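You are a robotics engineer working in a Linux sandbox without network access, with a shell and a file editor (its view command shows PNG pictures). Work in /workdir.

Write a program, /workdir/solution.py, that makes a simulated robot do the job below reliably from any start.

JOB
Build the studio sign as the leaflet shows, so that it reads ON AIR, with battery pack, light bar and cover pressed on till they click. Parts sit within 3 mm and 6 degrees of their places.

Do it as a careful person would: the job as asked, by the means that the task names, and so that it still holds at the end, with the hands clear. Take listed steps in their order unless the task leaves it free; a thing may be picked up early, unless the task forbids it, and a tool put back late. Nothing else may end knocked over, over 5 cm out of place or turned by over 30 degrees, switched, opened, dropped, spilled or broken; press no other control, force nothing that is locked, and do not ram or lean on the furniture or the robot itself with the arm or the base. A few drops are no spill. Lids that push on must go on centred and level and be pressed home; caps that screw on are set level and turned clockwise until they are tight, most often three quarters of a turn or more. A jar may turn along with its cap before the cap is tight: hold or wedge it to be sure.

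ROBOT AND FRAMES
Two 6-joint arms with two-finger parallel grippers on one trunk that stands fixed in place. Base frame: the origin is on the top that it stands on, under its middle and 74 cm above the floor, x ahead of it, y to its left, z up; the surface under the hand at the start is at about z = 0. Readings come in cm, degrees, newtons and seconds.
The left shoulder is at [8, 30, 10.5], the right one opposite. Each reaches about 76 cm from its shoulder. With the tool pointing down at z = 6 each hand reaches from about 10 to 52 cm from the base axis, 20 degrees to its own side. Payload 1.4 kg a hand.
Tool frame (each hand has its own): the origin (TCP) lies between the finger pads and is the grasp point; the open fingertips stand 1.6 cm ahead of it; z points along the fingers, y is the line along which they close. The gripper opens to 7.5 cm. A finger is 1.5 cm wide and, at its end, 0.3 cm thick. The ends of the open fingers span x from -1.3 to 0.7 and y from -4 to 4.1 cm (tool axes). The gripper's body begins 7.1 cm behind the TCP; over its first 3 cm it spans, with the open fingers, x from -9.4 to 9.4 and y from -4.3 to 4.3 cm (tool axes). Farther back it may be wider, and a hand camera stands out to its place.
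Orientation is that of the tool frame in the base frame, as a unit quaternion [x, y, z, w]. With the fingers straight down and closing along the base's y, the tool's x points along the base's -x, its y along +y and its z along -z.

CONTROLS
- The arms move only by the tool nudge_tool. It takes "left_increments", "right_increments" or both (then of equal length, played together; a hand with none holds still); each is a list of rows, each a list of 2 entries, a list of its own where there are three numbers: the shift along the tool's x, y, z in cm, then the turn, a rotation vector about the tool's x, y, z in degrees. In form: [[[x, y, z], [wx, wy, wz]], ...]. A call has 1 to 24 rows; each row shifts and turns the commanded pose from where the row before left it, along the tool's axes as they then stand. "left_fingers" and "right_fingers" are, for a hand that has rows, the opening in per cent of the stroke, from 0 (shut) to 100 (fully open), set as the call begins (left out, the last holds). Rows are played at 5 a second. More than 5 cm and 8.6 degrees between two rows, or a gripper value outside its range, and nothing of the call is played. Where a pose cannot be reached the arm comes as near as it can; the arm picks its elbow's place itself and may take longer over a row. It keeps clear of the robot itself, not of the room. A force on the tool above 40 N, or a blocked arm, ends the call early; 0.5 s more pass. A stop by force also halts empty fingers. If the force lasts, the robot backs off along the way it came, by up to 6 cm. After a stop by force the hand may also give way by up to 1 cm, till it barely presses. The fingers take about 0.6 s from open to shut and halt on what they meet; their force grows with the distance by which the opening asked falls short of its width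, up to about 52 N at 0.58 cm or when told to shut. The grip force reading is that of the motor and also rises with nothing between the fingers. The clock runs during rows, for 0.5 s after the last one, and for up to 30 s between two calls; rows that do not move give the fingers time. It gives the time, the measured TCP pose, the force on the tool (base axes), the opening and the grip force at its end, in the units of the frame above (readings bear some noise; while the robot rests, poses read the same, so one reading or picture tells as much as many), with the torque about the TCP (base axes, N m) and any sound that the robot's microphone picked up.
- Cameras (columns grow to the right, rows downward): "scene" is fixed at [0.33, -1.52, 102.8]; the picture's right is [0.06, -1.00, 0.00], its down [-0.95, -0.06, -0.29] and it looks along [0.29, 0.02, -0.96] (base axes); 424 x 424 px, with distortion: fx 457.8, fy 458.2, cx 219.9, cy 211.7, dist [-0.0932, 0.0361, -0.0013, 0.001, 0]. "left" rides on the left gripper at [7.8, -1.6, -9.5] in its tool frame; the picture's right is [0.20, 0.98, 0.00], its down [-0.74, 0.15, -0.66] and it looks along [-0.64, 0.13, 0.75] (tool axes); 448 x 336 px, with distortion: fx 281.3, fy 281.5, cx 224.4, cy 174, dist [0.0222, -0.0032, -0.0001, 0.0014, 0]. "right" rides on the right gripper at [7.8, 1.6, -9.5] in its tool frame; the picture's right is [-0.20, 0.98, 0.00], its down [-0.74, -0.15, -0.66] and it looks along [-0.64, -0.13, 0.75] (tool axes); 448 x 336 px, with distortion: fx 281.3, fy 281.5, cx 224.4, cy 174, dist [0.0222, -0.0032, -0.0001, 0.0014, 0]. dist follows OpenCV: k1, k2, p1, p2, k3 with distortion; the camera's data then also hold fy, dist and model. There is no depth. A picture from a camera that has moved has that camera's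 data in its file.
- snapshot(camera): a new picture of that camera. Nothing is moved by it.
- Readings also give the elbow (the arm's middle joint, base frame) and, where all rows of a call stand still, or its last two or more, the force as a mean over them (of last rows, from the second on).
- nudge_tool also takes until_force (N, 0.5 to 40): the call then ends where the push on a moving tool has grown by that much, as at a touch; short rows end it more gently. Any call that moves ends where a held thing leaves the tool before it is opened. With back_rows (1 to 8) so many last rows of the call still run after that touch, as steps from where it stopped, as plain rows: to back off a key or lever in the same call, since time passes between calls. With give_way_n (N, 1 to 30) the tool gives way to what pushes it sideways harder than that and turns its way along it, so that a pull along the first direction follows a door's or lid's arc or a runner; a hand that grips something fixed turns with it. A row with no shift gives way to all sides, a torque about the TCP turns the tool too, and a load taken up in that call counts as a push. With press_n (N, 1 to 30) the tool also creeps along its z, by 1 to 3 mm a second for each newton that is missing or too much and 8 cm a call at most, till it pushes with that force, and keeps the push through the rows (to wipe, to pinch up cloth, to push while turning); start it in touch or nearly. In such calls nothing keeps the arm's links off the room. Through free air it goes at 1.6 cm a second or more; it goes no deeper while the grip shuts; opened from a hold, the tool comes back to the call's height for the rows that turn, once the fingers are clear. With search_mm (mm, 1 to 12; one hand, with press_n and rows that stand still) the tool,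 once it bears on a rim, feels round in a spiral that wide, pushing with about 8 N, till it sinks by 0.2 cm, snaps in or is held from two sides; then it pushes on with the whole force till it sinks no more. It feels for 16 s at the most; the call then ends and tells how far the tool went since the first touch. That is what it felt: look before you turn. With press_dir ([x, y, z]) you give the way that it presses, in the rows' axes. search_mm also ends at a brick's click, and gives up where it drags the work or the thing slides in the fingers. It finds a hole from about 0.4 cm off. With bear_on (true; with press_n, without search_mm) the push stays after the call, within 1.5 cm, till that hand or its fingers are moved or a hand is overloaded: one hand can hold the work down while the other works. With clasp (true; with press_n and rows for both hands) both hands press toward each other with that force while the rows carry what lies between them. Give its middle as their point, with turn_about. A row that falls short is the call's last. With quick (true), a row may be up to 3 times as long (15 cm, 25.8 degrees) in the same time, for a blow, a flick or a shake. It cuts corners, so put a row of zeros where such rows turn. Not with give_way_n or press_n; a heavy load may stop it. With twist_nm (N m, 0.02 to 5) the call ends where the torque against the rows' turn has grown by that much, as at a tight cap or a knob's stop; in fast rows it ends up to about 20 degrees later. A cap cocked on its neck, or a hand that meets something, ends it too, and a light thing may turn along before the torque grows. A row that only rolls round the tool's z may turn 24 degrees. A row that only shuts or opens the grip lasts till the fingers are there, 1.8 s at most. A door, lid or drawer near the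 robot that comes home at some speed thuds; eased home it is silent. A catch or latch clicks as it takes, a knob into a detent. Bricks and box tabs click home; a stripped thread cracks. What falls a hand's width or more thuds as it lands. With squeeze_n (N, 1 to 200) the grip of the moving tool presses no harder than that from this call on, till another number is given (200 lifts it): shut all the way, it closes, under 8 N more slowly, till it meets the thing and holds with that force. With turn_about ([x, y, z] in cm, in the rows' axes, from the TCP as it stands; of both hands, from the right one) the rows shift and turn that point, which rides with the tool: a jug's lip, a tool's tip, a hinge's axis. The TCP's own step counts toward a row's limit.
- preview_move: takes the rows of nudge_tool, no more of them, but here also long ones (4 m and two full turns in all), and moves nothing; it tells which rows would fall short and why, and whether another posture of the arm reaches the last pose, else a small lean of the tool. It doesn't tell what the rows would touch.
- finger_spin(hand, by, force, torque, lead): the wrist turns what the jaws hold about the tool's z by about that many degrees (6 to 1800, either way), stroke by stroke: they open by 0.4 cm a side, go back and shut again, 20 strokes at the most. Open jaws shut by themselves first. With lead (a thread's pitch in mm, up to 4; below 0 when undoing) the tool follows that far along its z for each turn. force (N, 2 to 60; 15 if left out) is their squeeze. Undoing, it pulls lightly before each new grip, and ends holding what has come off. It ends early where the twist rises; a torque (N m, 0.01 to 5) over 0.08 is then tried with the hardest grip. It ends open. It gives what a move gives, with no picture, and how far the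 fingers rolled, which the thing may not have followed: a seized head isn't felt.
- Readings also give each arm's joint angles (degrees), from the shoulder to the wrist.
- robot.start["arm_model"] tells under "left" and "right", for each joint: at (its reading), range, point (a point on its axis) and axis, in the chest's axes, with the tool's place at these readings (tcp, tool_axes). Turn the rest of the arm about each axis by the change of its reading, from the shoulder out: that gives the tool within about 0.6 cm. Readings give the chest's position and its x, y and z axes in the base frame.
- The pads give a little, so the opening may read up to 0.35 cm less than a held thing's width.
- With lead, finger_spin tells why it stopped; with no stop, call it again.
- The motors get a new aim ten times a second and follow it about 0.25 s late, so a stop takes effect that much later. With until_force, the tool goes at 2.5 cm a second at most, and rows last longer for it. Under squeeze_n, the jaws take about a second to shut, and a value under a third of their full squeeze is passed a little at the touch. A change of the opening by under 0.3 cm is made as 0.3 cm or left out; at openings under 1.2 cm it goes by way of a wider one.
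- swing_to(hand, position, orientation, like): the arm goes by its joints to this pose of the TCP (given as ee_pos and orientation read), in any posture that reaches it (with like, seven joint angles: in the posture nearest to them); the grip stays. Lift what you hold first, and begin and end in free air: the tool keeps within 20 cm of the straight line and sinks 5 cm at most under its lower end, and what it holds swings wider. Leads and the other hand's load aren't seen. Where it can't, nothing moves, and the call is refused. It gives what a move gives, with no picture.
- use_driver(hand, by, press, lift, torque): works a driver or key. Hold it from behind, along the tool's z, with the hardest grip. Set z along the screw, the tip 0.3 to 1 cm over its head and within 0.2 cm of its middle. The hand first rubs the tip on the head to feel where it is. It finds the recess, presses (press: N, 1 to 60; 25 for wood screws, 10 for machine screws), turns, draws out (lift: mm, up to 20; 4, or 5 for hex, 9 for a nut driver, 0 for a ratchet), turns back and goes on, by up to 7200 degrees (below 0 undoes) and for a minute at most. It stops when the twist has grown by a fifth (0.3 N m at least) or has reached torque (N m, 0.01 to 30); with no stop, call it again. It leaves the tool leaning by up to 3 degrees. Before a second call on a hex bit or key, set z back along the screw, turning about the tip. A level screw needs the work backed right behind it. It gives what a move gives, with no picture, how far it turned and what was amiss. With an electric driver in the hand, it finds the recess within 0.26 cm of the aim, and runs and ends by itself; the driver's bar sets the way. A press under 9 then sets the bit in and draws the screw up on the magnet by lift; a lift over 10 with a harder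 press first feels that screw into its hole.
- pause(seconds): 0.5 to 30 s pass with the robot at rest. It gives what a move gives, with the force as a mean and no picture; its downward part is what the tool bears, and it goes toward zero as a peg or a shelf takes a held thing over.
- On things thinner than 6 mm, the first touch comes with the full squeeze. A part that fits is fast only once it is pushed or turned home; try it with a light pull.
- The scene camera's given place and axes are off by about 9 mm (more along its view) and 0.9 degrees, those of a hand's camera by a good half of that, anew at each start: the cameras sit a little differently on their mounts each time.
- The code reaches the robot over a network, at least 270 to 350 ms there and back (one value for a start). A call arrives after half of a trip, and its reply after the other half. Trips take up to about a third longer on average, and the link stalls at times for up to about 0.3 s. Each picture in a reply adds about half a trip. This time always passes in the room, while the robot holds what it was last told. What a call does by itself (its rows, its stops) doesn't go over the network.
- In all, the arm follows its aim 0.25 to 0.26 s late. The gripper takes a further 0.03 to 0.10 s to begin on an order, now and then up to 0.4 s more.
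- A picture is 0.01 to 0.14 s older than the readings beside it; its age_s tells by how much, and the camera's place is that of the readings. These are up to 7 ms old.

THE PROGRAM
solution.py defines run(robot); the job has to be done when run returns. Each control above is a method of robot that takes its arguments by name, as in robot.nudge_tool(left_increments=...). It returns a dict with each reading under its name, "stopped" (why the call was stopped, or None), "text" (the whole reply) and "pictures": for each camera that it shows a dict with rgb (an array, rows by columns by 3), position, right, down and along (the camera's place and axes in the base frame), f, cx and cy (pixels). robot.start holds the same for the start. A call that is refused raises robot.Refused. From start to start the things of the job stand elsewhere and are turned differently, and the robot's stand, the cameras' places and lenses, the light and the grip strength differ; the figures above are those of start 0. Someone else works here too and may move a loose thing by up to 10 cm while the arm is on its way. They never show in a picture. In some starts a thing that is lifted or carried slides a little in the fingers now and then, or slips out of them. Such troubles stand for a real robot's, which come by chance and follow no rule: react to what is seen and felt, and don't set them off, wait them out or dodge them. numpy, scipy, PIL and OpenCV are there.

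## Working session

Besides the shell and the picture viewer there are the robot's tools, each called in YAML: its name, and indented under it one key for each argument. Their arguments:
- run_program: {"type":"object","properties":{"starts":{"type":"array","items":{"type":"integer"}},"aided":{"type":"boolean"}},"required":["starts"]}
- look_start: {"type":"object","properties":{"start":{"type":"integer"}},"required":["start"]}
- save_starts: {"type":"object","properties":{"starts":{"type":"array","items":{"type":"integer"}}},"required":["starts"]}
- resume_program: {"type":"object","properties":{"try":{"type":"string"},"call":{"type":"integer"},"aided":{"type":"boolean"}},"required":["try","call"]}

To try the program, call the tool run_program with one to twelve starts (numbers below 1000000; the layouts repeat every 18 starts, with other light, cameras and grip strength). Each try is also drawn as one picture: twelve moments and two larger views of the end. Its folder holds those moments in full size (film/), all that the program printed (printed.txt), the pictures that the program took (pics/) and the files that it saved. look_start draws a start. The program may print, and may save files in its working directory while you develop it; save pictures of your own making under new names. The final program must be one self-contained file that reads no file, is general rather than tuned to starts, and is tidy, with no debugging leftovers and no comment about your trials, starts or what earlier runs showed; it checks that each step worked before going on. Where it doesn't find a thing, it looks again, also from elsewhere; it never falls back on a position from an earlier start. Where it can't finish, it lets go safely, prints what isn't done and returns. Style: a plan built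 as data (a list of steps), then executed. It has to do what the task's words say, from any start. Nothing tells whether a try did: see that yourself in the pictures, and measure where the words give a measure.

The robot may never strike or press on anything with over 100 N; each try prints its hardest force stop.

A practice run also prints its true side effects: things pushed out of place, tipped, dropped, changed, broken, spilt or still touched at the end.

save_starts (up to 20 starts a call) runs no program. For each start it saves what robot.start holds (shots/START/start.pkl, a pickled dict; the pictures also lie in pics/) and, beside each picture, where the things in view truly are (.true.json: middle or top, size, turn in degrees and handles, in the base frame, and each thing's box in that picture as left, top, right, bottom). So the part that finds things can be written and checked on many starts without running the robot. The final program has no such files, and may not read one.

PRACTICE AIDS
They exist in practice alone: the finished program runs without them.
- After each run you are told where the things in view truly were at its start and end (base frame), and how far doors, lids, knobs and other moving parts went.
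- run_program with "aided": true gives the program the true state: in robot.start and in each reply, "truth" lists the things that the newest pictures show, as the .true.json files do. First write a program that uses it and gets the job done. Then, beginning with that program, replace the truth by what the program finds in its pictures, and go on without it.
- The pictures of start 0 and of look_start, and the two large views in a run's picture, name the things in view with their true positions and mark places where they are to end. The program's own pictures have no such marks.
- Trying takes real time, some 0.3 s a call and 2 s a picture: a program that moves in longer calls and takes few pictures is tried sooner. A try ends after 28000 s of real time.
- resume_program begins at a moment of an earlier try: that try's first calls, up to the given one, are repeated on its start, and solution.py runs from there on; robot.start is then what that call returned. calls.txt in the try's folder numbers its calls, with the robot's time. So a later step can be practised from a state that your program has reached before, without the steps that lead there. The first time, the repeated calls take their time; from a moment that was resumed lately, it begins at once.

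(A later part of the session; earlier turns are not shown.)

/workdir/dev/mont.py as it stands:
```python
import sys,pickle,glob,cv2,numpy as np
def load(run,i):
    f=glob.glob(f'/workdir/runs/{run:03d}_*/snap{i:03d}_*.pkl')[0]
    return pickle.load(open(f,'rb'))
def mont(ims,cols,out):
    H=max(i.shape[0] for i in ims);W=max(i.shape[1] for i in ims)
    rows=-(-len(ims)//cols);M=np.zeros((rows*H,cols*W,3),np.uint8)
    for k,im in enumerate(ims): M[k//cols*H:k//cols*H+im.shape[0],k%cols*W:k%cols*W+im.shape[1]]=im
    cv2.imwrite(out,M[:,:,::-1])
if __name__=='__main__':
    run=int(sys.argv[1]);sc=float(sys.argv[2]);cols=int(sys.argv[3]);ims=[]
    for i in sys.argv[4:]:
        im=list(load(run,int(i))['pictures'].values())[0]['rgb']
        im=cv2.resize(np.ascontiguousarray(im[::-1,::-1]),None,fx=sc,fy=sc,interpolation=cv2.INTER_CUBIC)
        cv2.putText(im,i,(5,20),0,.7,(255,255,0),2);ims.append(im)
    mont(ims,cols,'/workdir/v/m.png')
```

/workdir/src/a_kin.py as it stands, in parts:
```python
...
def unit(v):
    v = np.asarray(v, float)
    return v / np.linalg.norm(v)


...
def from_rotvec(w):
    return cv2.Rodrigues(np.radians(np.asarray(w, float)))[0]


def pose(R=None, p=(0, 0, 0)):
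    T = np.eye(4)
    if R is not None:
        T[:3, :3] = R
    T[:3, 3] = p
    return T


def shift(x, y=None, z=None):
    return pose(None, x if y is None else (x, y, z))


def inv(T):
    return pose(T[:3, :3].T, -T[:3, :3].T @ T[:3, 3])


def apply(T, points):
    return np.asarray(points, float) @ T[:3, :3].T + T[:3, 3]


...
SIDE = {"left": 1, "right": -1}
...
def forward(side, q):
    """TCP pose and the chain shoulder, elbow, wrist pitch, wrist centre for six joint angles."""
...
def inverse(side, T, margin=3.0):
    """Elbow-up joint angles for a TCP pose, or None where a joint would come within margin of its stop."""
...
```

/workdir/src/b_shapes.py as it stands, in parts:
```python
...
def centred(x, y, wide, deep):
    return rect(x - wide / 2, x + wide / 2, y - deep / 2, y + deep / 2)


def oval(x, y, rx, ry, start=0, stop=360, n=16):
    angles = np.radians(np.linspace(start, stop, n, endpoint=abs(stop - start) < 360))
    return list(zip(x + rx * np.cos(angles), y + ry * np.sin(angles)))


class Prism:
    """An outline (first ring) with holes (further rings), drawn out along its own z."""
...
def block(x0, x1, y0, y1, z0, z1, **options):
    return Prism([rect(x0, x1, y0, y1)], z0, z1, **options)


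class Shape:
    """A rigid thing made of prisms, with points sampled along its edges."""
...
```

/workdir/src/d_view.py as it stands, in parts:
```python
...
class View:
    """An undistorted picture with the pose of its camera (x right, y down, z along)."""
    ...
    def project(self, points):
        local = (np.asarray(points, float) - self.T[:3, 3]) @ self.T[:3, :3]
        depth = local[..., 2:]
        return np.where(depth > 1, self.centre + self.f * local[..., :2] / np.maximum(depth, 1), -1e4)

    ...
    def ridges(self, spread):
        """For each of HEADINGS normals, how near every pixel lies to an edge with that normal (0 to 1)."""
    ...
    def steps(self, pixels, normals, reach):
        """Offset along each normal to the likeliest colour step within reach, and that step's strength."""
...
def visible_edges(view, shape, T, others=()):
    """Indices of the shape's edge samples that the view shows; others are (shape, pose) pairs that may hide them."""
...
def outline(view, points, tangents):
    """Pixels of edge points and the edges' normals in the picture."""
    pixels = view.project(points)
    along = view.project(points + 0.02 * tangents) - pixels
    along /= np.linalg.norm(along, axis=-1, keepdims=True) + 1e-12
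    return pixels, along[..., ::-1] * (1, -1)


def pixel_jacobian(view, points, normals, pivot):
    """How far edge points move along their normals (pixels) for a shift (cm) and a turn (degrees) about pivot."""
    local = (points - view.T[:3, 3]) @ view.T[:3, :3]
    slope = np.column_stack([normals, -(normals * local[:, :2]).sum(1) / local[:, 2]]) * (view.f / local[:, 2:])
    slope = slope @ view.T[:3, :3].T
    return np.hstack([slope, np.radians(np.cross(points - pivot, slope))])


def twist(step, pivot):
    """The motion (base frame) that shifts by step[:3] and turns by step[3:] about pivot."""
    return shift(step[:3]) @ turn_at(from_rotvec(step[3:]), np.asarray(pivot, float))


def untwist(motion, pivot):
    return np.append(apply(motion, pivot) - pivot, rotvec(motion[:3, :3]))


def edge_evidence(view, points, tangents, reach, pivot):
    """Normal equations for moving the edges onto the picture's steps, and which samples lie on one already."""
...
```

View /workdir/v/m.png

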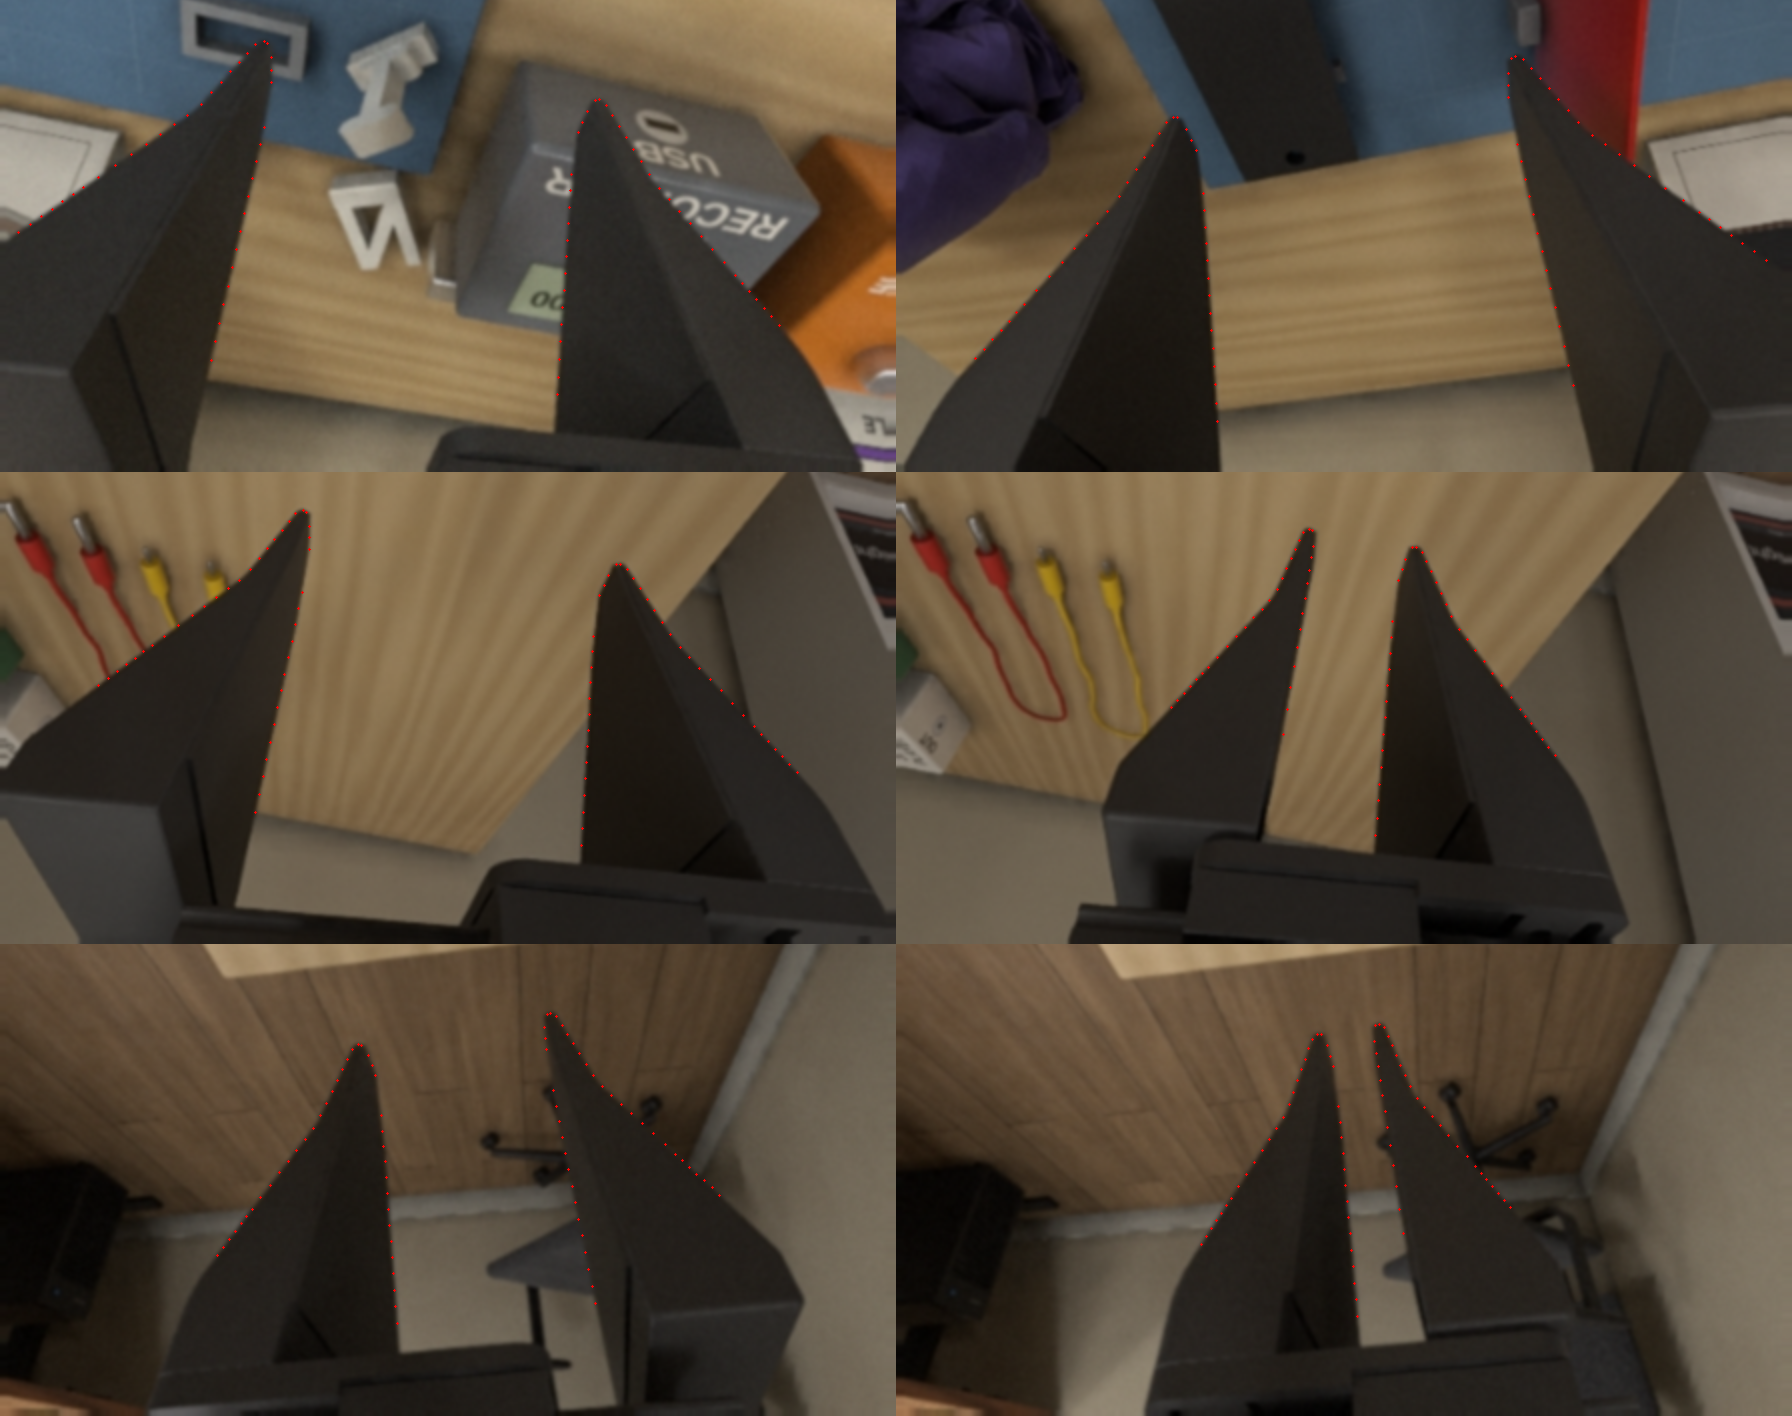

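```bash
cd /workdir; cat > src/e_hand.py <<'E'


# ---------------------------------------------------------------- the gripper as its own camera sees it

STROKE = 7.5
FINGER = {"tip out": (0.53, 0.26, 1.67), "tip in": (0.48, 0.0, 1.62), "tip far": (-0.78, -0.03, 1.5),
          "knee": (0.54, 0.75, -1.09), "flank": (0.545, 1.62, -3.17), "shoulder": (0.54, 2.1, -4.29),
          "root in": (0.66, 0.35, -6.05), "root far": (-7.49, 0.37, -6.05),
          "heel": (0.54, 2.5, -5.3), "root out": (0.66, 2.65, -6.2)}
FINGER_HULLS = (("tip out", "tip in", "tip far", "knee", "root in", "root far"),
                ("knee", "flank", "shoulder", "heel", "root out", "root in", "root far"))


def nominal_mount(side):
    s = SIDE[side]
    u, _, v = np.linalg.svd([[0.2029 * s, -0.7387, -0.6428], [0.9792, 0.153 * s, 0.1332 * s], [0, -0.6564, 0.7544]])
    return pose(u @ v, (7.79, -1.61 * s, -9.49))


def finger_point(name, sign, opening):
    x, y, z = FINGER[name]
    return np.array([x, sign * (y + opening / 2), z])


def finger_outline(mount, opening):
    """Points and tangents (tool frame) on the silhouette of both fingers."""
    points, tangents = [], []
    for sign in (-1, 1):
        lines = [("tip out", "knee", 7, 1), ("knee", "flank", 7, 1), ("flank", "shoulder", 7, 1),
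                 ("tip out", "tip in", 2, 1)]
        beyond = sign * mount[1, 3] - opening / 2
        if beyond < -0.6:
            lines += [("tip in", "tip far", 3, 1), ("tip far", "root far", 14, 0.62)]
        if beyond > 0.5:
            lines += [("tip in", "root in", 12, 0.82)]
        for a, b, n, share in lines:
            a, b = finger_point(a, sign, opening), finger_point(b, sign, opening)
            points += [a + (b - a) * share * (i + 1) / (n + 1) for i in range(n)]
            tangents += [unit(b - a)] * n
    return np.array(points), np.array(tangents)


def gripper_mask(view, mount, opening):
    """The pixels that the camera's own gripper covers."""
    mask = np.zeros(view.size[::-1], np.uint8)
    hulls = [[finger_point(name, sign, opening) for name in names] for sign in (-1, 1) for names in FINGER_HULLS]
    hulls.append([(x, y, z) for x in (0.8, -6) for y in (-4, opening / 2 + 2.6) for z in (-6.0, -8.5)])
    hulls.append([(x, y, z) for x in (0.8, -6) for y in (0, -opening / 2 - 2.7) for z in (-6.0, -8.5)])
    for hull in hulls:
        pixels = np.clip(view.project(apply(view.T @ inv(mount), hull)), -3000, 3000)
        cv2.fillConvexPoly(mask, cv2.convexHull(np.rint(pixels * 8).astype(np.int32)), 1, shift=3)
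    return cv2.dilate(mask, cv2.getStructuringElement(cv2.MORPH_ELLIPSE, (7, 7))) > 0


def ridge_score(view, points, tangents, motions, spread):
    """Mean edge response of the points for each of many candidate poses (n, 4, 4) of them."""
    middle = motions[len(motions) // 2]
    _, normals = outline(view, apply(middle, points), tangents @ middle[:3, :3].T)
    heading = np.rint(np.arctan2(normals[:, 1], normals[:, 0]) / np.pi * HEADINGS).astype(np.intp) % HEADINGS
    local = ((inv(view.T) @ motions)[:, :3] @ np.vstack([points.T, np.ones(len(points))])).astype(np.float32)
    scale = view.f / np.maximum(local[:, 2], 1)
    u = np.clip(local[:, 0] * scale + (view.centre[0] + 0.5), 0, view.size[0] - 1).astype(np.intp)
    v = np.clip(local[:, 1] * scale + (view.centre[1] + 0.5), 0, view.size[1] - 1).astype(np.intp)
    return view.ridges(spread)[heading, v, u].mean(1)


def lattice(*axes):
    return np.stack(np.meshgrid(*axes, indexing="ij"), -1).reshape(-1, len(axes))


def fit_mount(side, shots):
    """The camera's true pose in the tool frame, from (view, opening) pairs that show the fingers, and its merit."""
    nominal = nominal_mount(side)
    pivot = nominal[:3, 3]
    offsets = lattice(*[np.arange(-1.5, 1.51, 0.15)] * 3)
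    motions = np.tile(np.eye(4), (len(offsets), 1, 1))
    motions[:, :3, 3] = -offsets
    score = -0.03 * (offsets ** 2).sum(1)
    for view, opening in shots:
        view.T = nominal
        score = score + ridge_score(view, *finger_outline(nominal, opening), motions, 2) / len(shots)
    mount = shift(offsets[score.argmax()]) @ nominal
    prior = np.diag(1 / np.array([0.5, 0.5, 0.5, 0.35, 0.35, 0.35]) ** 2) * 0.4
    for reach in (6, 6, 4, 3, 2, 2, 2):
        H, g, fits = prior.copy(), -prior @ untwist(mount @ inv(nominal), pivot), []
        for view, opening in shots:
            view.T = mount
            h, b, fit = edge_evidence(view, *finger_outline(mount, opening), reach, pivot)
            H, g = H + h, g - b
            fits.append(fit.mean())
        mount = twist(np.linalg.solve(H, g), pivot) @ mount
    return mount, float(np.mean(fits))
E
cat > dev/common.py <<'E'
import sys,time;sys.path.insert(0,'/workdir/dev')
from mont import *
import os
for f in sorted(os.listdir('/workdir/src')):
    if f[0] in os.environ.get('MODS','abcdefghijklmnopqrstuvwxyz'): exec(open(f'/workdir/src/{f}').read())
from scipy.optimize import least_squares
np.set_printoptions(precision=2,suppress=True,linewidth=200)
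def overlay(v,items,s=2,box=None,col=(255,255,0),g=1.3):
    im=(255*np.clip(v.rgb/255,0,1)**(1/g)).astype(np.uint8);im[~v.free]//=2
    x0,y0,x1,y1=box or (0,0,*v.size)
    im=cv2.warpAffine(im,np.array([[s,0,-s*x0],[0,s,-s*y0]],float),(int((x1-x0)*s),int((y1-y0)*s)),flags=cv2.INTER_CUBIC)
    for k,(sh,T) in enumerate(items):
        i=visible_edges(v,sh,T,[o for j,o in enumerate(items) if j!=k])
        for p in v.project(apply(T,sh.points[i])): cv2.circle(im,tuple(np.rint((p-(x0,y0))*s*4).astype(int)),3 if s<3 else 5,col,-1,cv2.LINE_AA,2)
    return im
E
cat > dev/sitefit.py <<'E'
exec(open('/workdir/dev/common.py').read())
D=dict(top=3.0,floor=2.2,px=5.15,py=13.,lx=-3.8,lw=1.3,ll=3.4,l0=8.8,l1=5.0,l2=-1.1,l3=-4.85,l4=-8.7,bx=-.3,bw=1.45,bl=20.2,gx=-2.0,gw=.55,gl=23.,cx=2.95,cw=3.25,cl=2.7,
 postx=-2.0,postw=1.5,posty0=11.5,posty1=12.7,postz=10.7,raily=10.9,railz=10.4,pinr=.35,piny=12.1,pinz=11.6,plx=-6.35,ply=0,
 s0x=-8.5,s0y=22,s1x=-8.5,s1y=31,s2x=0,s2y=22,s3x=0,s3y=31,s4x=8.5,s4y=26.5,sw=2.3,sl=4.4,siw=1.4,sil=3.5,sh=1.4,boardx=14.5,boardy=35,boardz=.6)
def build(d,c=(None,None)):
    g=type('D',(),d)
    holes=[centred(g.lx,y,g.lw,g.ll) for y in(g.l0,g.l1,g.l2,g.l3,g.l4)]+[centred(g.bx,0,g.bw,g.bl),centred(g.gx,0,g.gw,g.gl),centred(g.cx,0,g.cw,g.cl)]
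    P=[Prism([centred(0,0,2*g.px,2*g.py)]+holes,g.floor,g.top),Prism([centred(0,0,2*g.px,2*g.py)],g.boardz,g.floor,rims=())]
    for s in(-1,1):
        a,b=g.postx-g.postw/2,g.postx+g.postw/2
        P.append(block(a,b,s*g.posty0,s*g.posty1,g.top,g.postz))
        P.append(block(a,g.gx-g.gw/2,s*g.raily,s*g.posty0,g.top,g.railz));P.append(block(g.gx+g.gw/2,b,s*g.raily,s*g.posty0,g.top,g.railz))
        P.append(Prism([oval(g.postx,s*g.piny,g.pinr,g.pinr,n=12)],g.postz,g.pinz,rims=(1,)))
    for p in P: p.frame=shift(g.plx,g.ply,0)
    B=[block(-g.boardx,g.boardx,-g.boardy,g.boardy,0,g.boardz)]
    for i in range(5):
        x,y=d[f's{i}x'],d[f's{i}y'];B.append(Prism([centred(x,y,g.sw,g.sl),centred(x,y,g.siw,g.sil)],g.boardz,g.sh))
    return Shape(P+B,.5,counts=c[0])
S0=shift(35.5,-4,0)
mounts={h:fit_mount(h,[(View(load(4,8*k+i)['pictures'][h]),g) for i,g in[(0,7.5),(4,2.3)]]) for k,h in enumerate(SIDE)}
for h in SIDE: print(untwist(mounts[h][0]@inv(nominal_mount(h)),nominal_mount(h)[:3,3]),mounts[h][1])
mounts={h:m[0] for h,m in mounts.items()}
site=build(D);views=[]
extra=[(Shape([block(-11.35,11.35,-.2,.2,.6,9.1)],1),shift(35.5,-22.3,0)),(Shape([block(-13,13,-2.7,2.7,1.4,2.3)],1),shift(35.5,-33.5,0))]
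for i in [1,2,3,4,5,6,7,10,12,14,15,16,19,20,21]:
    (h,p),=load(3,i)['pictures'].items();v=View(p);v.h=h;v.i=i
    v.read=v.T@inv(nominal_mount(h));v.T=v.read@mounts[h];v.free=v.frame&~gripper_mask(v,mounts[h],7.5)
    idx=visible_edges(v,site,S0,extra);P=apply(S0,site.points[idx]);Tg=site.tangents[idx]
    G=lattice(np.arange(-6,6.1,.5),np.arange(-6,6.1,.5),np.arange(-6,6.1,1.5));piv=v.T[:3,3]-v.read[:3,2]*7
    Rs=Rotation.from_rotvec(np.radians(G)@v.T[:3,:3].T).as_matrix();Ms=np.tile(np.eye(4),(len(G),1,1));Ms[:,:3,:3]=Rs;Ms[:,:3,3]=piv-Rs@piv
    t=time.time();sc=ridge_score(v,P,Tg,Ms,2);T0=v.T;res=[]
    for k in range(5):
        j=sc.argmax();v.T=inv(Ms[j])@T0;s0=sc[j];sc[(np.abs(G-G[j])<=[1,1,3]).all(1)]=0
        prior=np.diag(1/np.array([.7,.7,.7,4,4,4])**2)
        for reach in(8,8,6,4,3,2,2):
            if reach!=2: idx=visible_edges(v,site,S0,extra)
            H,g,fit=edge_evidence(v,apply(S0,site.points[idx]),site.tangents[idx],reach,piv)
            v.T=twist(np.linalg.solve(H+prior,-g-prior@untwist(v.T@inv(T0),piv)),piv)@v.T
        res.append((fit.mean(),s0,v.T))
    res.sort(key=lambda r:-r[0]);v.T=res[0][2];v.piv=piv
    print(i,h,len(idx),[round(r[0],2) for r in res],untwist(v.T@inv(T0),v.read[:3,3]),round(time.time()-t,2));views.append(v)
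def bundle(build,D,views,fixed,reaches,S0,extra,sig=.3):
    D=dict(D);D0=dict(D);names=[n for n in D if n not in fixed]
    for reach in reaches:
        sh=build(D);dP=[(build({**D,n:D[n]+1e-3},(sh.counts,)).points-sh.points)/1e-3 for n in names];dP=np.array(dP)@S0[:3,:3].T
        n=len(names);A=np.zeros((n+6*len(views),)*2);b=np.zeros(len(A));allm=[]
        for k,v in enumerate(views):
            idx=visible_edges(v,sh,S0,extra);P=apply(S0,sh.points[idx]);px,nr=outline(v,P,sh.tangents[idx]@S0[:3,:3].T);miss,st=v.steps(px,nr,reach)
            w=np.minimum(1,st/2.5)/(1+(miss/(.3*reach))**2)**2;J6=pixel_jacobian(v,P,nr,v.T[:3,3])
            J=np.zeros((len(idx),len(A)));J[:,:n]=(dP[:,idx]*J6[:,:3]).sum(2).T;J[:,n+6*k:n+6*k+6]=-J6
            A+=J.T@(J*w[:,None]);b+=J.T@(w*miss);allm.append(np.abs(miss[st>1.5]))
        A[:n,:n]+=np.eye(n)/sig**2;b[:n]-=np.array([D[m]-D0[m] for m in names])/sig**2;A+=np.eye(len(A))*.5
        x=np.linalg.solve(A,b)
        for m,d in zip(names,x): D[m]+=d
        for k,v in enumerate(views): v.T=twist(x[n+6*k:n+6*k+6],v.T[:3,3])@v.T
    sd=np.sqrt(np.diag(np.linalg.inv(A)))*.5
    print(np.median(np.concatenate(allm)),' '.join(f'{m}={D[m]:.3f}({s:.2f})' for m,s in zip(names,sd)));return D
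D=bundle(build,D,views,['px','py','boardx','boardy','boardz'],[5,5,4,4,3,3,2,2,2],S0,extra)
site=build(D)
for v in views: print(v.i,v.h,untwist(v.T@inv(mounts[v.h])@inv(v.read),v.read[:3,3]))
mont([overlay(v,[(site,S0)]+extra) for v in views if v.i in(2,3,4,16,20,21)],2,'/workdir/v/m.png')
pickle.dump(D,open('/workdir/dev/site.pkl','wb'))
E
time python3 dev/sitefit.py
```

```text
[-0.06 -0.22 -0.44  0.12 -0.04  0.59] 0.9564475300780555
[ 0.59 -0.18 -0.36 -0.17 -0.25 -0.64] 0.8901429769355832
1 right 1145 [np.float64(0.71), np.float64(0.55), np.float64(0.4), np.float64(0.34), np.float64(0.26)] [ 0.   -0.28 -0.66 -1.88 -1.49  1.38] 0.43
2 right 737 [np.float64(0.73), np.float64(0.59), np.float64(0.54), np.float64(0.44), np.float64(0.28)] [ 0.39  0.07  0.44 -1.87 -1.41  1.32] 0.3
3 right 740 [np.float64(0.76), np.float64(0.63), np.float64(0.6), np.float64(0.39), np.float64(0.26)] [ 0.45 -0.06  0.28 -1.97 -1.61  1.99] 0.24
4 right 919 [np.float64(0.68), np.float64(0.59), np.float64(0.43), np.float64(0.36), np.float64(0.29)] [ 0.53 -0.58 -0.4  -1.95 -2.46  1.54] 0.3
5 right 699 [np.float64(0.83), np.float64(0.69), np.float64(0.63), np.float64(0.61), np.float64(0.42)] [ 0.34 -0.29  0.29 -2.   -1.14  1.79] 0.21
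6 right 477 [np.float64(0.76), np.float64(0.67), np.float64(0.62), np.float64(0.62), np.float64(0.44)] [ 0.23 -0.06  0.37 -2.33 -1.72  1.38] 0.16
7 right 177 [np.float64(0.8), np.float64(0.58), np.float64(0.55), np.float64(0.44), np.float64(0.28)] [-0.02 -0.16  0.12 -2.31 -0.84  1.83] 0.1
10 right 407 [np.float64(0.77), np.float64(0.67), np.float64(0.6), np.float64(0.49), np.float64(0.46)] [-0.02  0.03  0.35 -2.19 -0.25  1.55] 0.15
12 right 223 [np.float64(0.71), np.float64(0.5), np.float64(0.44), np.float64(0.39), np.float64(0.39)] [ 0.02 -0.71  0.15 -2.15 -0.07  1.69] 0.1
14 left 656 [np.float64(0.63), np.float64(0.6), np.float64(0.52), np.float64(0.45), np.float64(0.42)] [ 0.18  1.38 -0.74  1.54  3.17  3.27] 0.21
15 left 962 [np.float64(0.74), np.float64(0.57), np.float64(0.57), np.float64(0.45), np.float64(0.31)] [-0.33  1.14 -0.33  0.7   3.83  2.79] 0.29
16 left 411 [np.float64(0.73), np.float64(0.51), np.float64(0.46), np.float64(0.37), np.float64(0.36)] [-0.37  1.03 -0.41 -1.75  4.15  2.88] 0.17
19 left 298 [np.float64(0.67), np.float64(0.52), np.float64(0.42), np.float64(0.41), np.float64(0.36)] [-0.03  0.08  0.57 -3.78  1.15  2.75] 0.12
20 left 684 [np.float64(0.65), np.float64(0.49), np.float64(0.36), np.float64(0.36), np.float64(0.33)] [-0.68  0.36 -0.55 -2.5   2.79  3.34] 0.24
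21 left 435 [np.float64(0.67), np.float64(0.3), np.float64(0.3), np.float64(0.27), np.float64(0.25)] [-0.36  1.18 -1.01 -2.14  3.17  3.06] 0.14
0.1940864622592926 top=3.206(0.01) floor=2.337(0.01) lx=-3.774(0.00) lw=1.288(0.01) ll=3.390(0.01) l0=8.697(0.01) l1=4.893(0.01) l2=-1.108(0.01) l3=-4.913(0.01) l4=-8.726(0.01) bx=-0.365(0.00) bw=1.529(0.00) bl=20.134(0.02) gx=-1.964(0.00) gw=0.520(0.00) gl=22.892(0.07) cx=2.922(0.01) cw=3.335(0.01) cl=2.734(0.01) postx=-1.975(0.00) postw=1.531(0.01) posty0=11.431(0.01) posty1=12.791(0.01) postz=10.827(0.01) raily=10.826(0.01) railz=10.817(0.02) pinr=0.341(0.00) piny=12.129(0.01) pinz=11.649(0.01) plx=-6.359(0.00) ply=-0.065(0.01) s0x=-8.484(0.01) s0y=21.982(0.01) s1x=-8.485(0.01) s1y=31.027(0.01) s2x=0.014(0.01) s2y=21.994(0.01) s3x=0.009(0.01) s3y=31.022(0.01) s4x=8.508(0.01) s4y=26.509(0.01) sw=2.424(0.01) sl=4.629(0.01) siw=1.373(0.01) sil=3.475(0.01) sh=1.487(0.01)
1 right [ 0.02 -0.35 -0.48 -2.02 -1.4   1.37]
2 right [ 0.37 -0.01  0.49 -1.99 -1.5   1.3 ]
3 right [ 0.52 -0.15  0.34 -1.75 -1.38  2.06]
4 right [ 0.48 -0.57  0.02 -2.13 -1.92  1.48]
5 right [ 0.37 -0.29  0.29 -1.82 -1.04  1.82]
6 right [ 0.36 -0.12  0.49 -2.3  -1.3   1.38]
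7 right [ 0.06 -0.24  0.23 -2.12 -0.46  1.91]
10 right [ 0.04 -0.06  0.35 -1.93 -0.12  1.68]
12 right [ 0.   -0.76  0.15 -2.07 -0.11  1.7 ]
14 left [ 0.33  1.72 -0.91  0.16  3.98  3.27]
15 left [-0.3   1.15  0.01  0.57  4.35  2.82]
16 left [-0.38  0.94 -0.43 -2.01  4.09  2.79]
19 left [ 0.31  0.15  0.83 -4.01  2.5   2.67]
20 left [-0.57  0.52 -0.52 -3.18  3.26  3.27]
21 left [-0.18  1.24 -0.92 -2.34  3.69  3.05]
real	0m6.112s
user	0m7.042s
sys	0m0.679s
```

View /workdir/v/m.png

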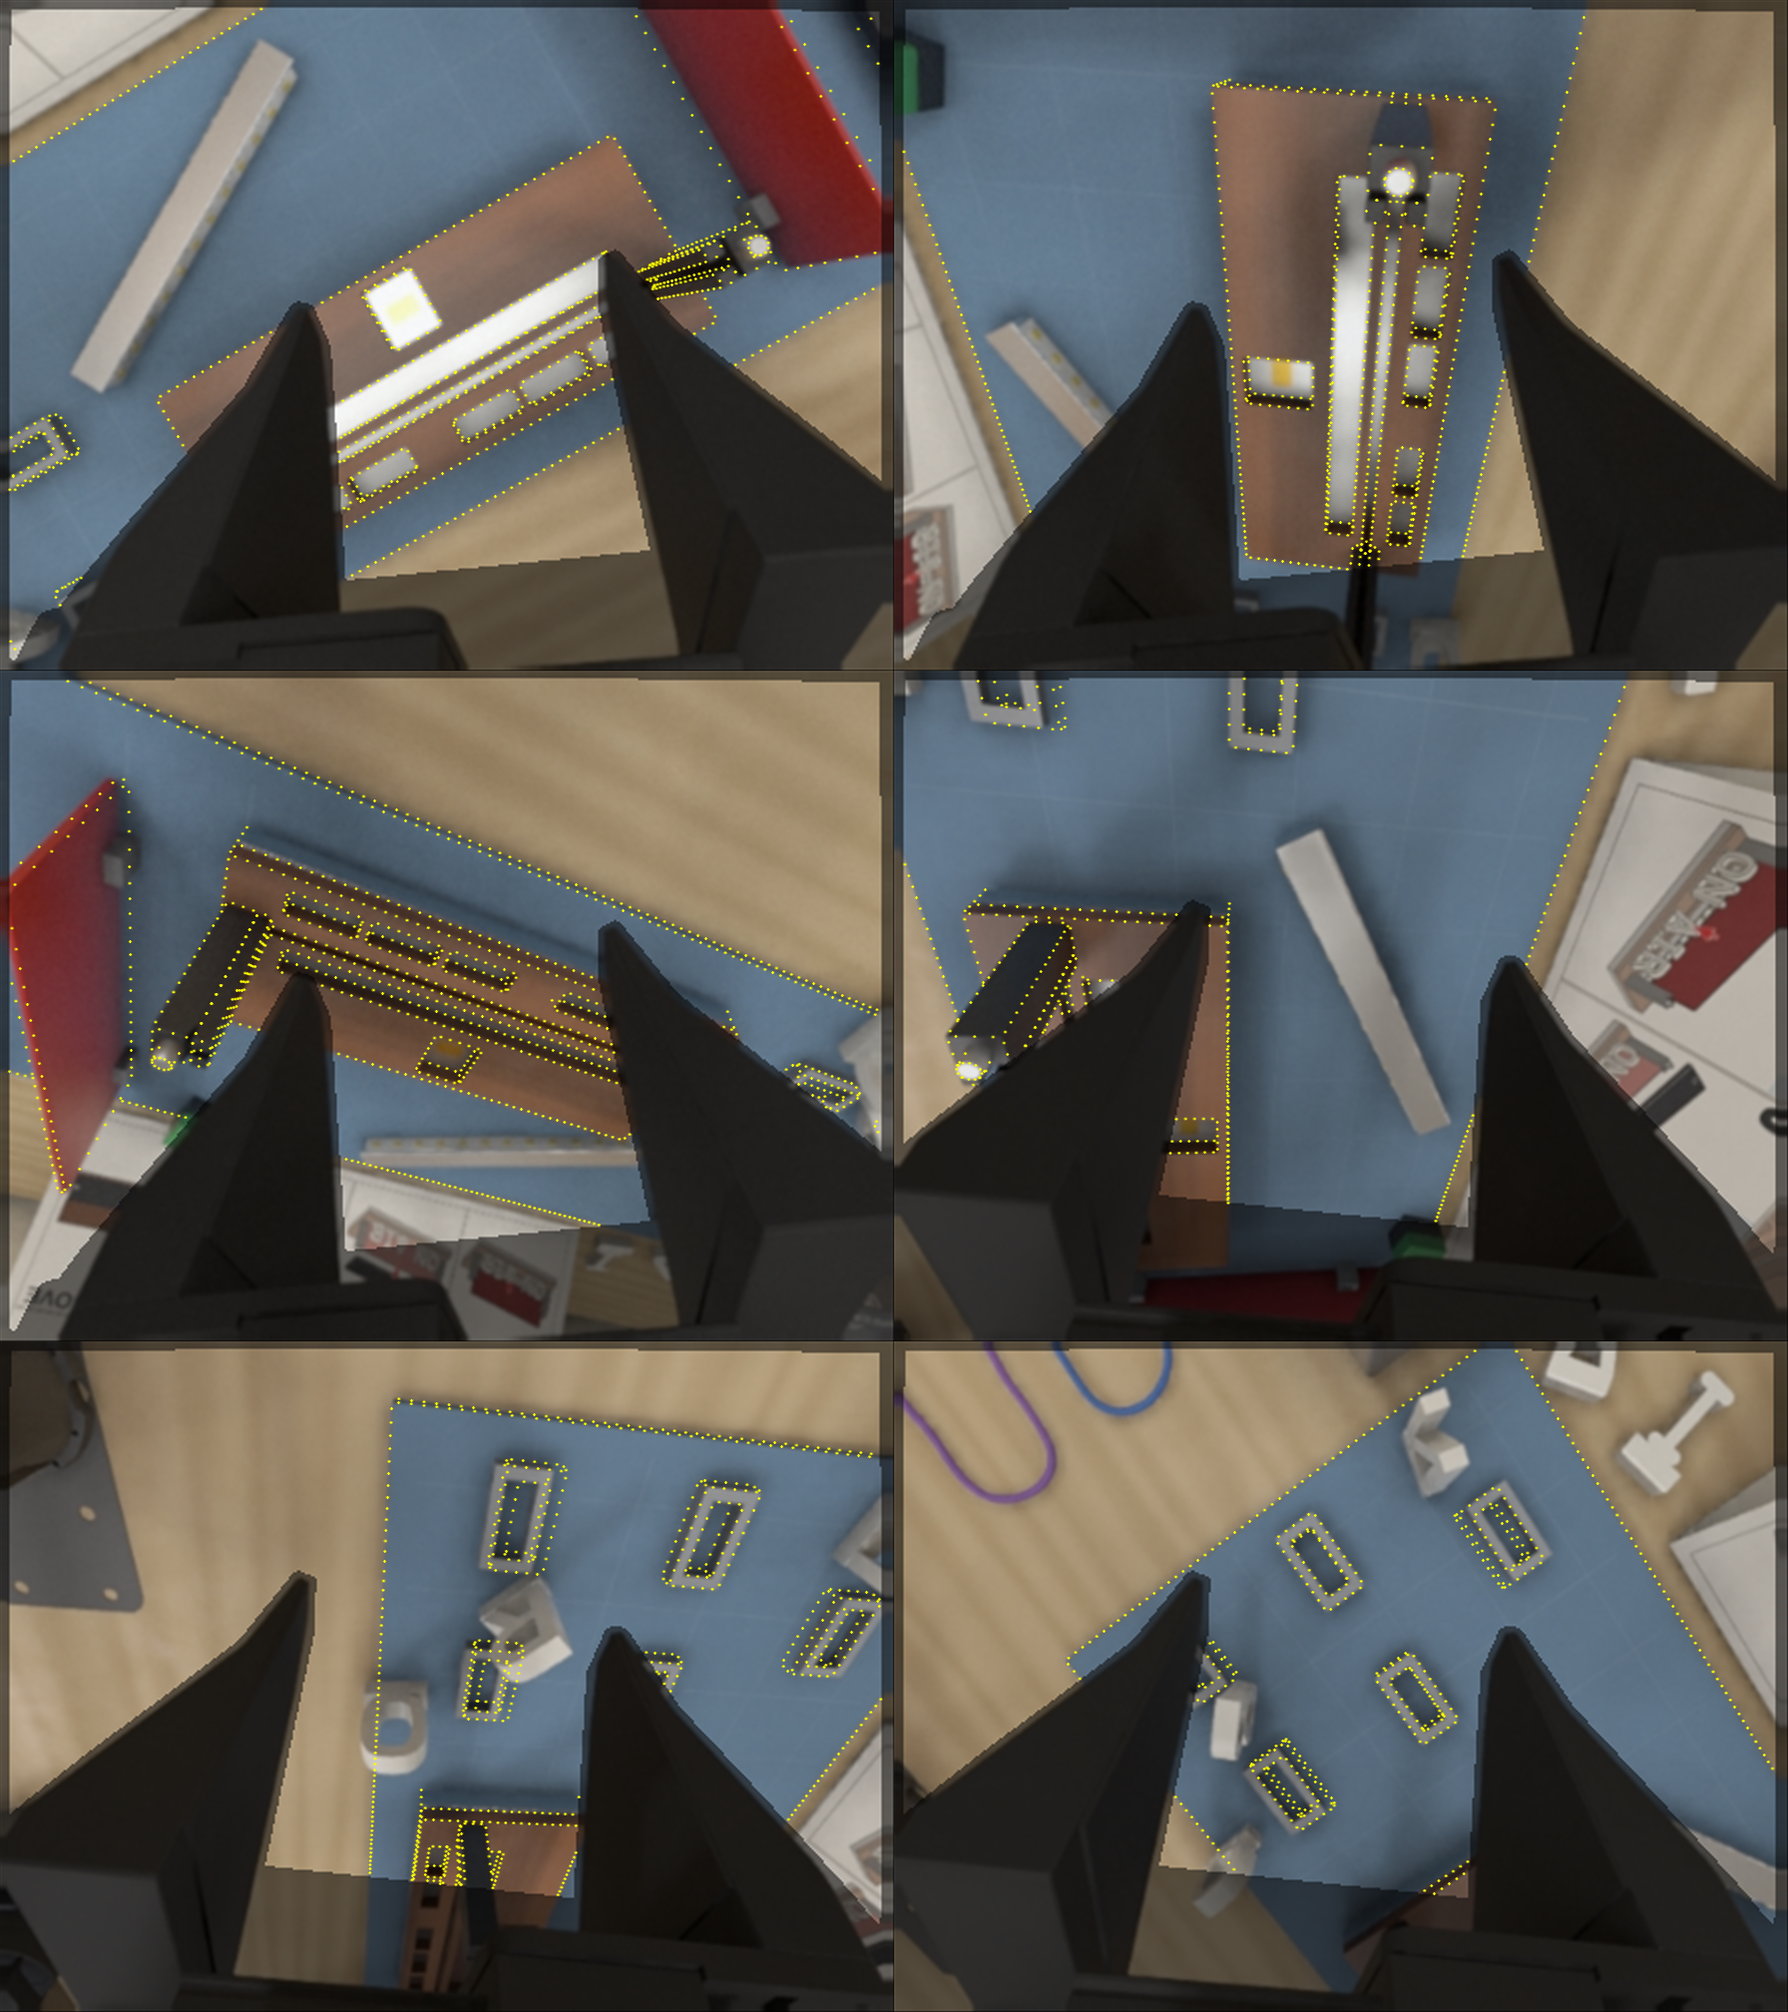

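```bash
cd /workdir; cat >> dev/sitefit.py <<'E'
for h in SIDE:
    vs=[v for v in views if v.h==h];Q=[inverse(h,v.read,-3) for v in vs];L=[]
    for v in vs:
        idx=visible_edges(v,site,S0,extra);H,g,fit=edge_evidence(v,apply(S0,site.points[idx]),site.tangents[idx],2,v.read[:3,3])
        C=np.linalg.inv(H+np.eye(6)*.01)+np.diag([.03,.03,.03,.08,.08,.08])**2;L.append(np.linalg.cholesky(np.linalg.inv(C)).T)
    def model(x,q):
        T,ch=forward(h,q);b=ch[0];u=unit((ch[3]-b)*[1,1,0]);r=(ch-b)@u
        tau=np.array([0,(r[1]*2+r[2]*1.2+r[3]*.8)/60,((r[2]-r[1])*1.2+(r[3]-r[1])*.8)/40,(r[3]-r[2])/7,0,0])
        return forward(h,q+x[:6]+x[6:12]*tau)[0]
    for nm,sg in[('offsets',1e-3),('sag',1)]:
        def res(x): return np.concatenate([l@untwist(v.T@inv(mounts[h])@inv(model(x,q)@twist(x[12:18],[0,0,0])),v.read[:3,3]) for v,q,l in zip(vs,Q,L)]+[x[:6]/3,x[6:12]/sg,x[12:]/[.1,.1,.1,.3,.3,.3]])
        s=least_squares(res,np.zeros(18));print(h,nm,s.x,s.cost)
    for v,q in zip(vs,Q):
        Tm=v.T@inv(mounts[h])@inv(twist(s.x[12:18],[0,0,0]))
        print(v.i,q,untwist(Tm@inv(model(s.x,q)),v.read[:3,3]),inverse(h,Tm,-9)-q)
E
python3 dev/sitefit.py | tail -20
```

```text
21 left [-0.18  1.24 -0.92 -2.34  3.69  3.05]
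left offsets [-2.61  0.43 -0.86  2.37 -4.01  0.5   0.   -0.   -0.   -0.   -0.    0.    0.18  0.04  0.28 -0.19  0.21 -0.03] 420.7784883883443
left sag [-2.59  0.68  0.25  2.48 -4.03  0.55 -0.   -0.12 -0.94 -2.9  -0.    0.    0.21  0.04  0.26 -0.26  0.2  -0.03] 408.908492974838
14 [ 71.07  22.79  76.65  82.21 121.92 -74.16] [-0.22  0.25 -0.11 -0.12 -0.11  0.1 ] [-2.39 -0.31  0.48  1.98 -3.98  0.89]
15 [63.04 10.55 87.35 79.49 92.24  9.98] [ 0.01  0.44 -0.03  0.45 -0.04 -0.26] [-2.82  0.03 -0.22  2.52 -3.77  0.05]
16 [ 40.19  21.6   74.8   79.85 102.5  -57.02] [-0.08 -0.21  0.13 -0.14  0.45 -0.17] [-2.41  0.95 -1.94  3.12 -4.42  0.57]
19 [-6.15 20.14 80.52 77.51 60.49 22.13] [ 0.58 -0.14  0.05  0.13  0.52 -0.23] [-2.14  2.34 -3.62  3.57 -3.82  0.82]
20 [ 26.67 -22.02 118.11  81.31  97.5  -71.32] [ 0.33  0.31 -0.12 -0.56 -0.02  0.24] [-4.41  0.85 -0.89  1.79 -4.55 -1.03]
21 [ 41.65  -3.18 103.77  78.74 126.13 -97.84] [ 0.13  0.05 -0.04 -0.4   0.01  0.13] [-2.99  0.57 -0.97  2.08 -4.34  0.22]
right offsets [ 0.24  0.14 -0.75  1.03  2.07 -1.49 -0.    0.    0.    0.   -0.    0.   -0.15 -0.01  0.15  0.16 -0.07 -0.01] 200.76498368956877
right sag [ 0.27 -0.16 -0.63  1.06  2.1  -1.46  0.    0.25 -0.09  1.19  0.   -0.   -0.16 -0.01  0.17  0.14 -0.08 -0.  ] 191.932739813019
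1 [ 20.76   5.03 102.25  76.32  46.56  45.18] [ 0.03 -0.03 -0.03 -0.21 -0.03 -0.15] [ 0.24  0.05 -0.74  0.93  2.3  -1.27]
2 [ 70.33  10.67  95.98  78.39 127.18 -86.95] [ 0.1  -0.11 -0.04 -0.28 -0.1  -0.39] [ 0.08  0.41 -0.86  1.2   2.27 -1.18]
3 [ 51.22   8.46  95.19  79.96  99.41 -49.18] [ 0.08  0.02  0.   -0.12 -0.08  0.19] [ 0.27  0.24 -0.85  0.97  2.26 -1.64]
4 [59.5   0.99 99.17 77.98 93.09 27.53] [-0.08 -0.15 -0.12 -0.52 -0.2  -0.18] [ 0.51 -0.01 -0.37  1.17  2.55 -1.04]
5 [ 32.17  -6.48 106.91  79.86  91.81 -68.88] [ 0.11  0.02 -0.05  0.04 -0.13  0.07] [ 0.19  0.09 -0.71  0.79  2.14 -1.61]
6 [ 59.73  18.92  79.67  79.68 120.43 -37.05] [-0.06 -0.02 -0.   -0.18 -0.01 -0.16] [ 0.35  0.34 -0.87  1.38  2.2  -1.17]
7 [ 18.47  13.27  83.07  79.78  90.76 -13.91] [-0.12  0.29  0.06  0.22 -0.17  0.33] [ 0.75 -0.11 -0.59  1.02  1.96 -1.29]
10 [  1.18  -0.41  99.46  79.61  87.2  -89.84] [ 0.06  0.26  0.07  0.12 -0.28  0.01] [ 0.75 -0.05 -0.83  0.97  2.   -0.98]
12 [14.51  3.36 95.8  81.12 93.11 82.61] [ 0.09 -0.03  0.12  0.2  -0.14 -0.03] [ 0.07  0.09 -1.03  1.12  1.94 -1.62]
```

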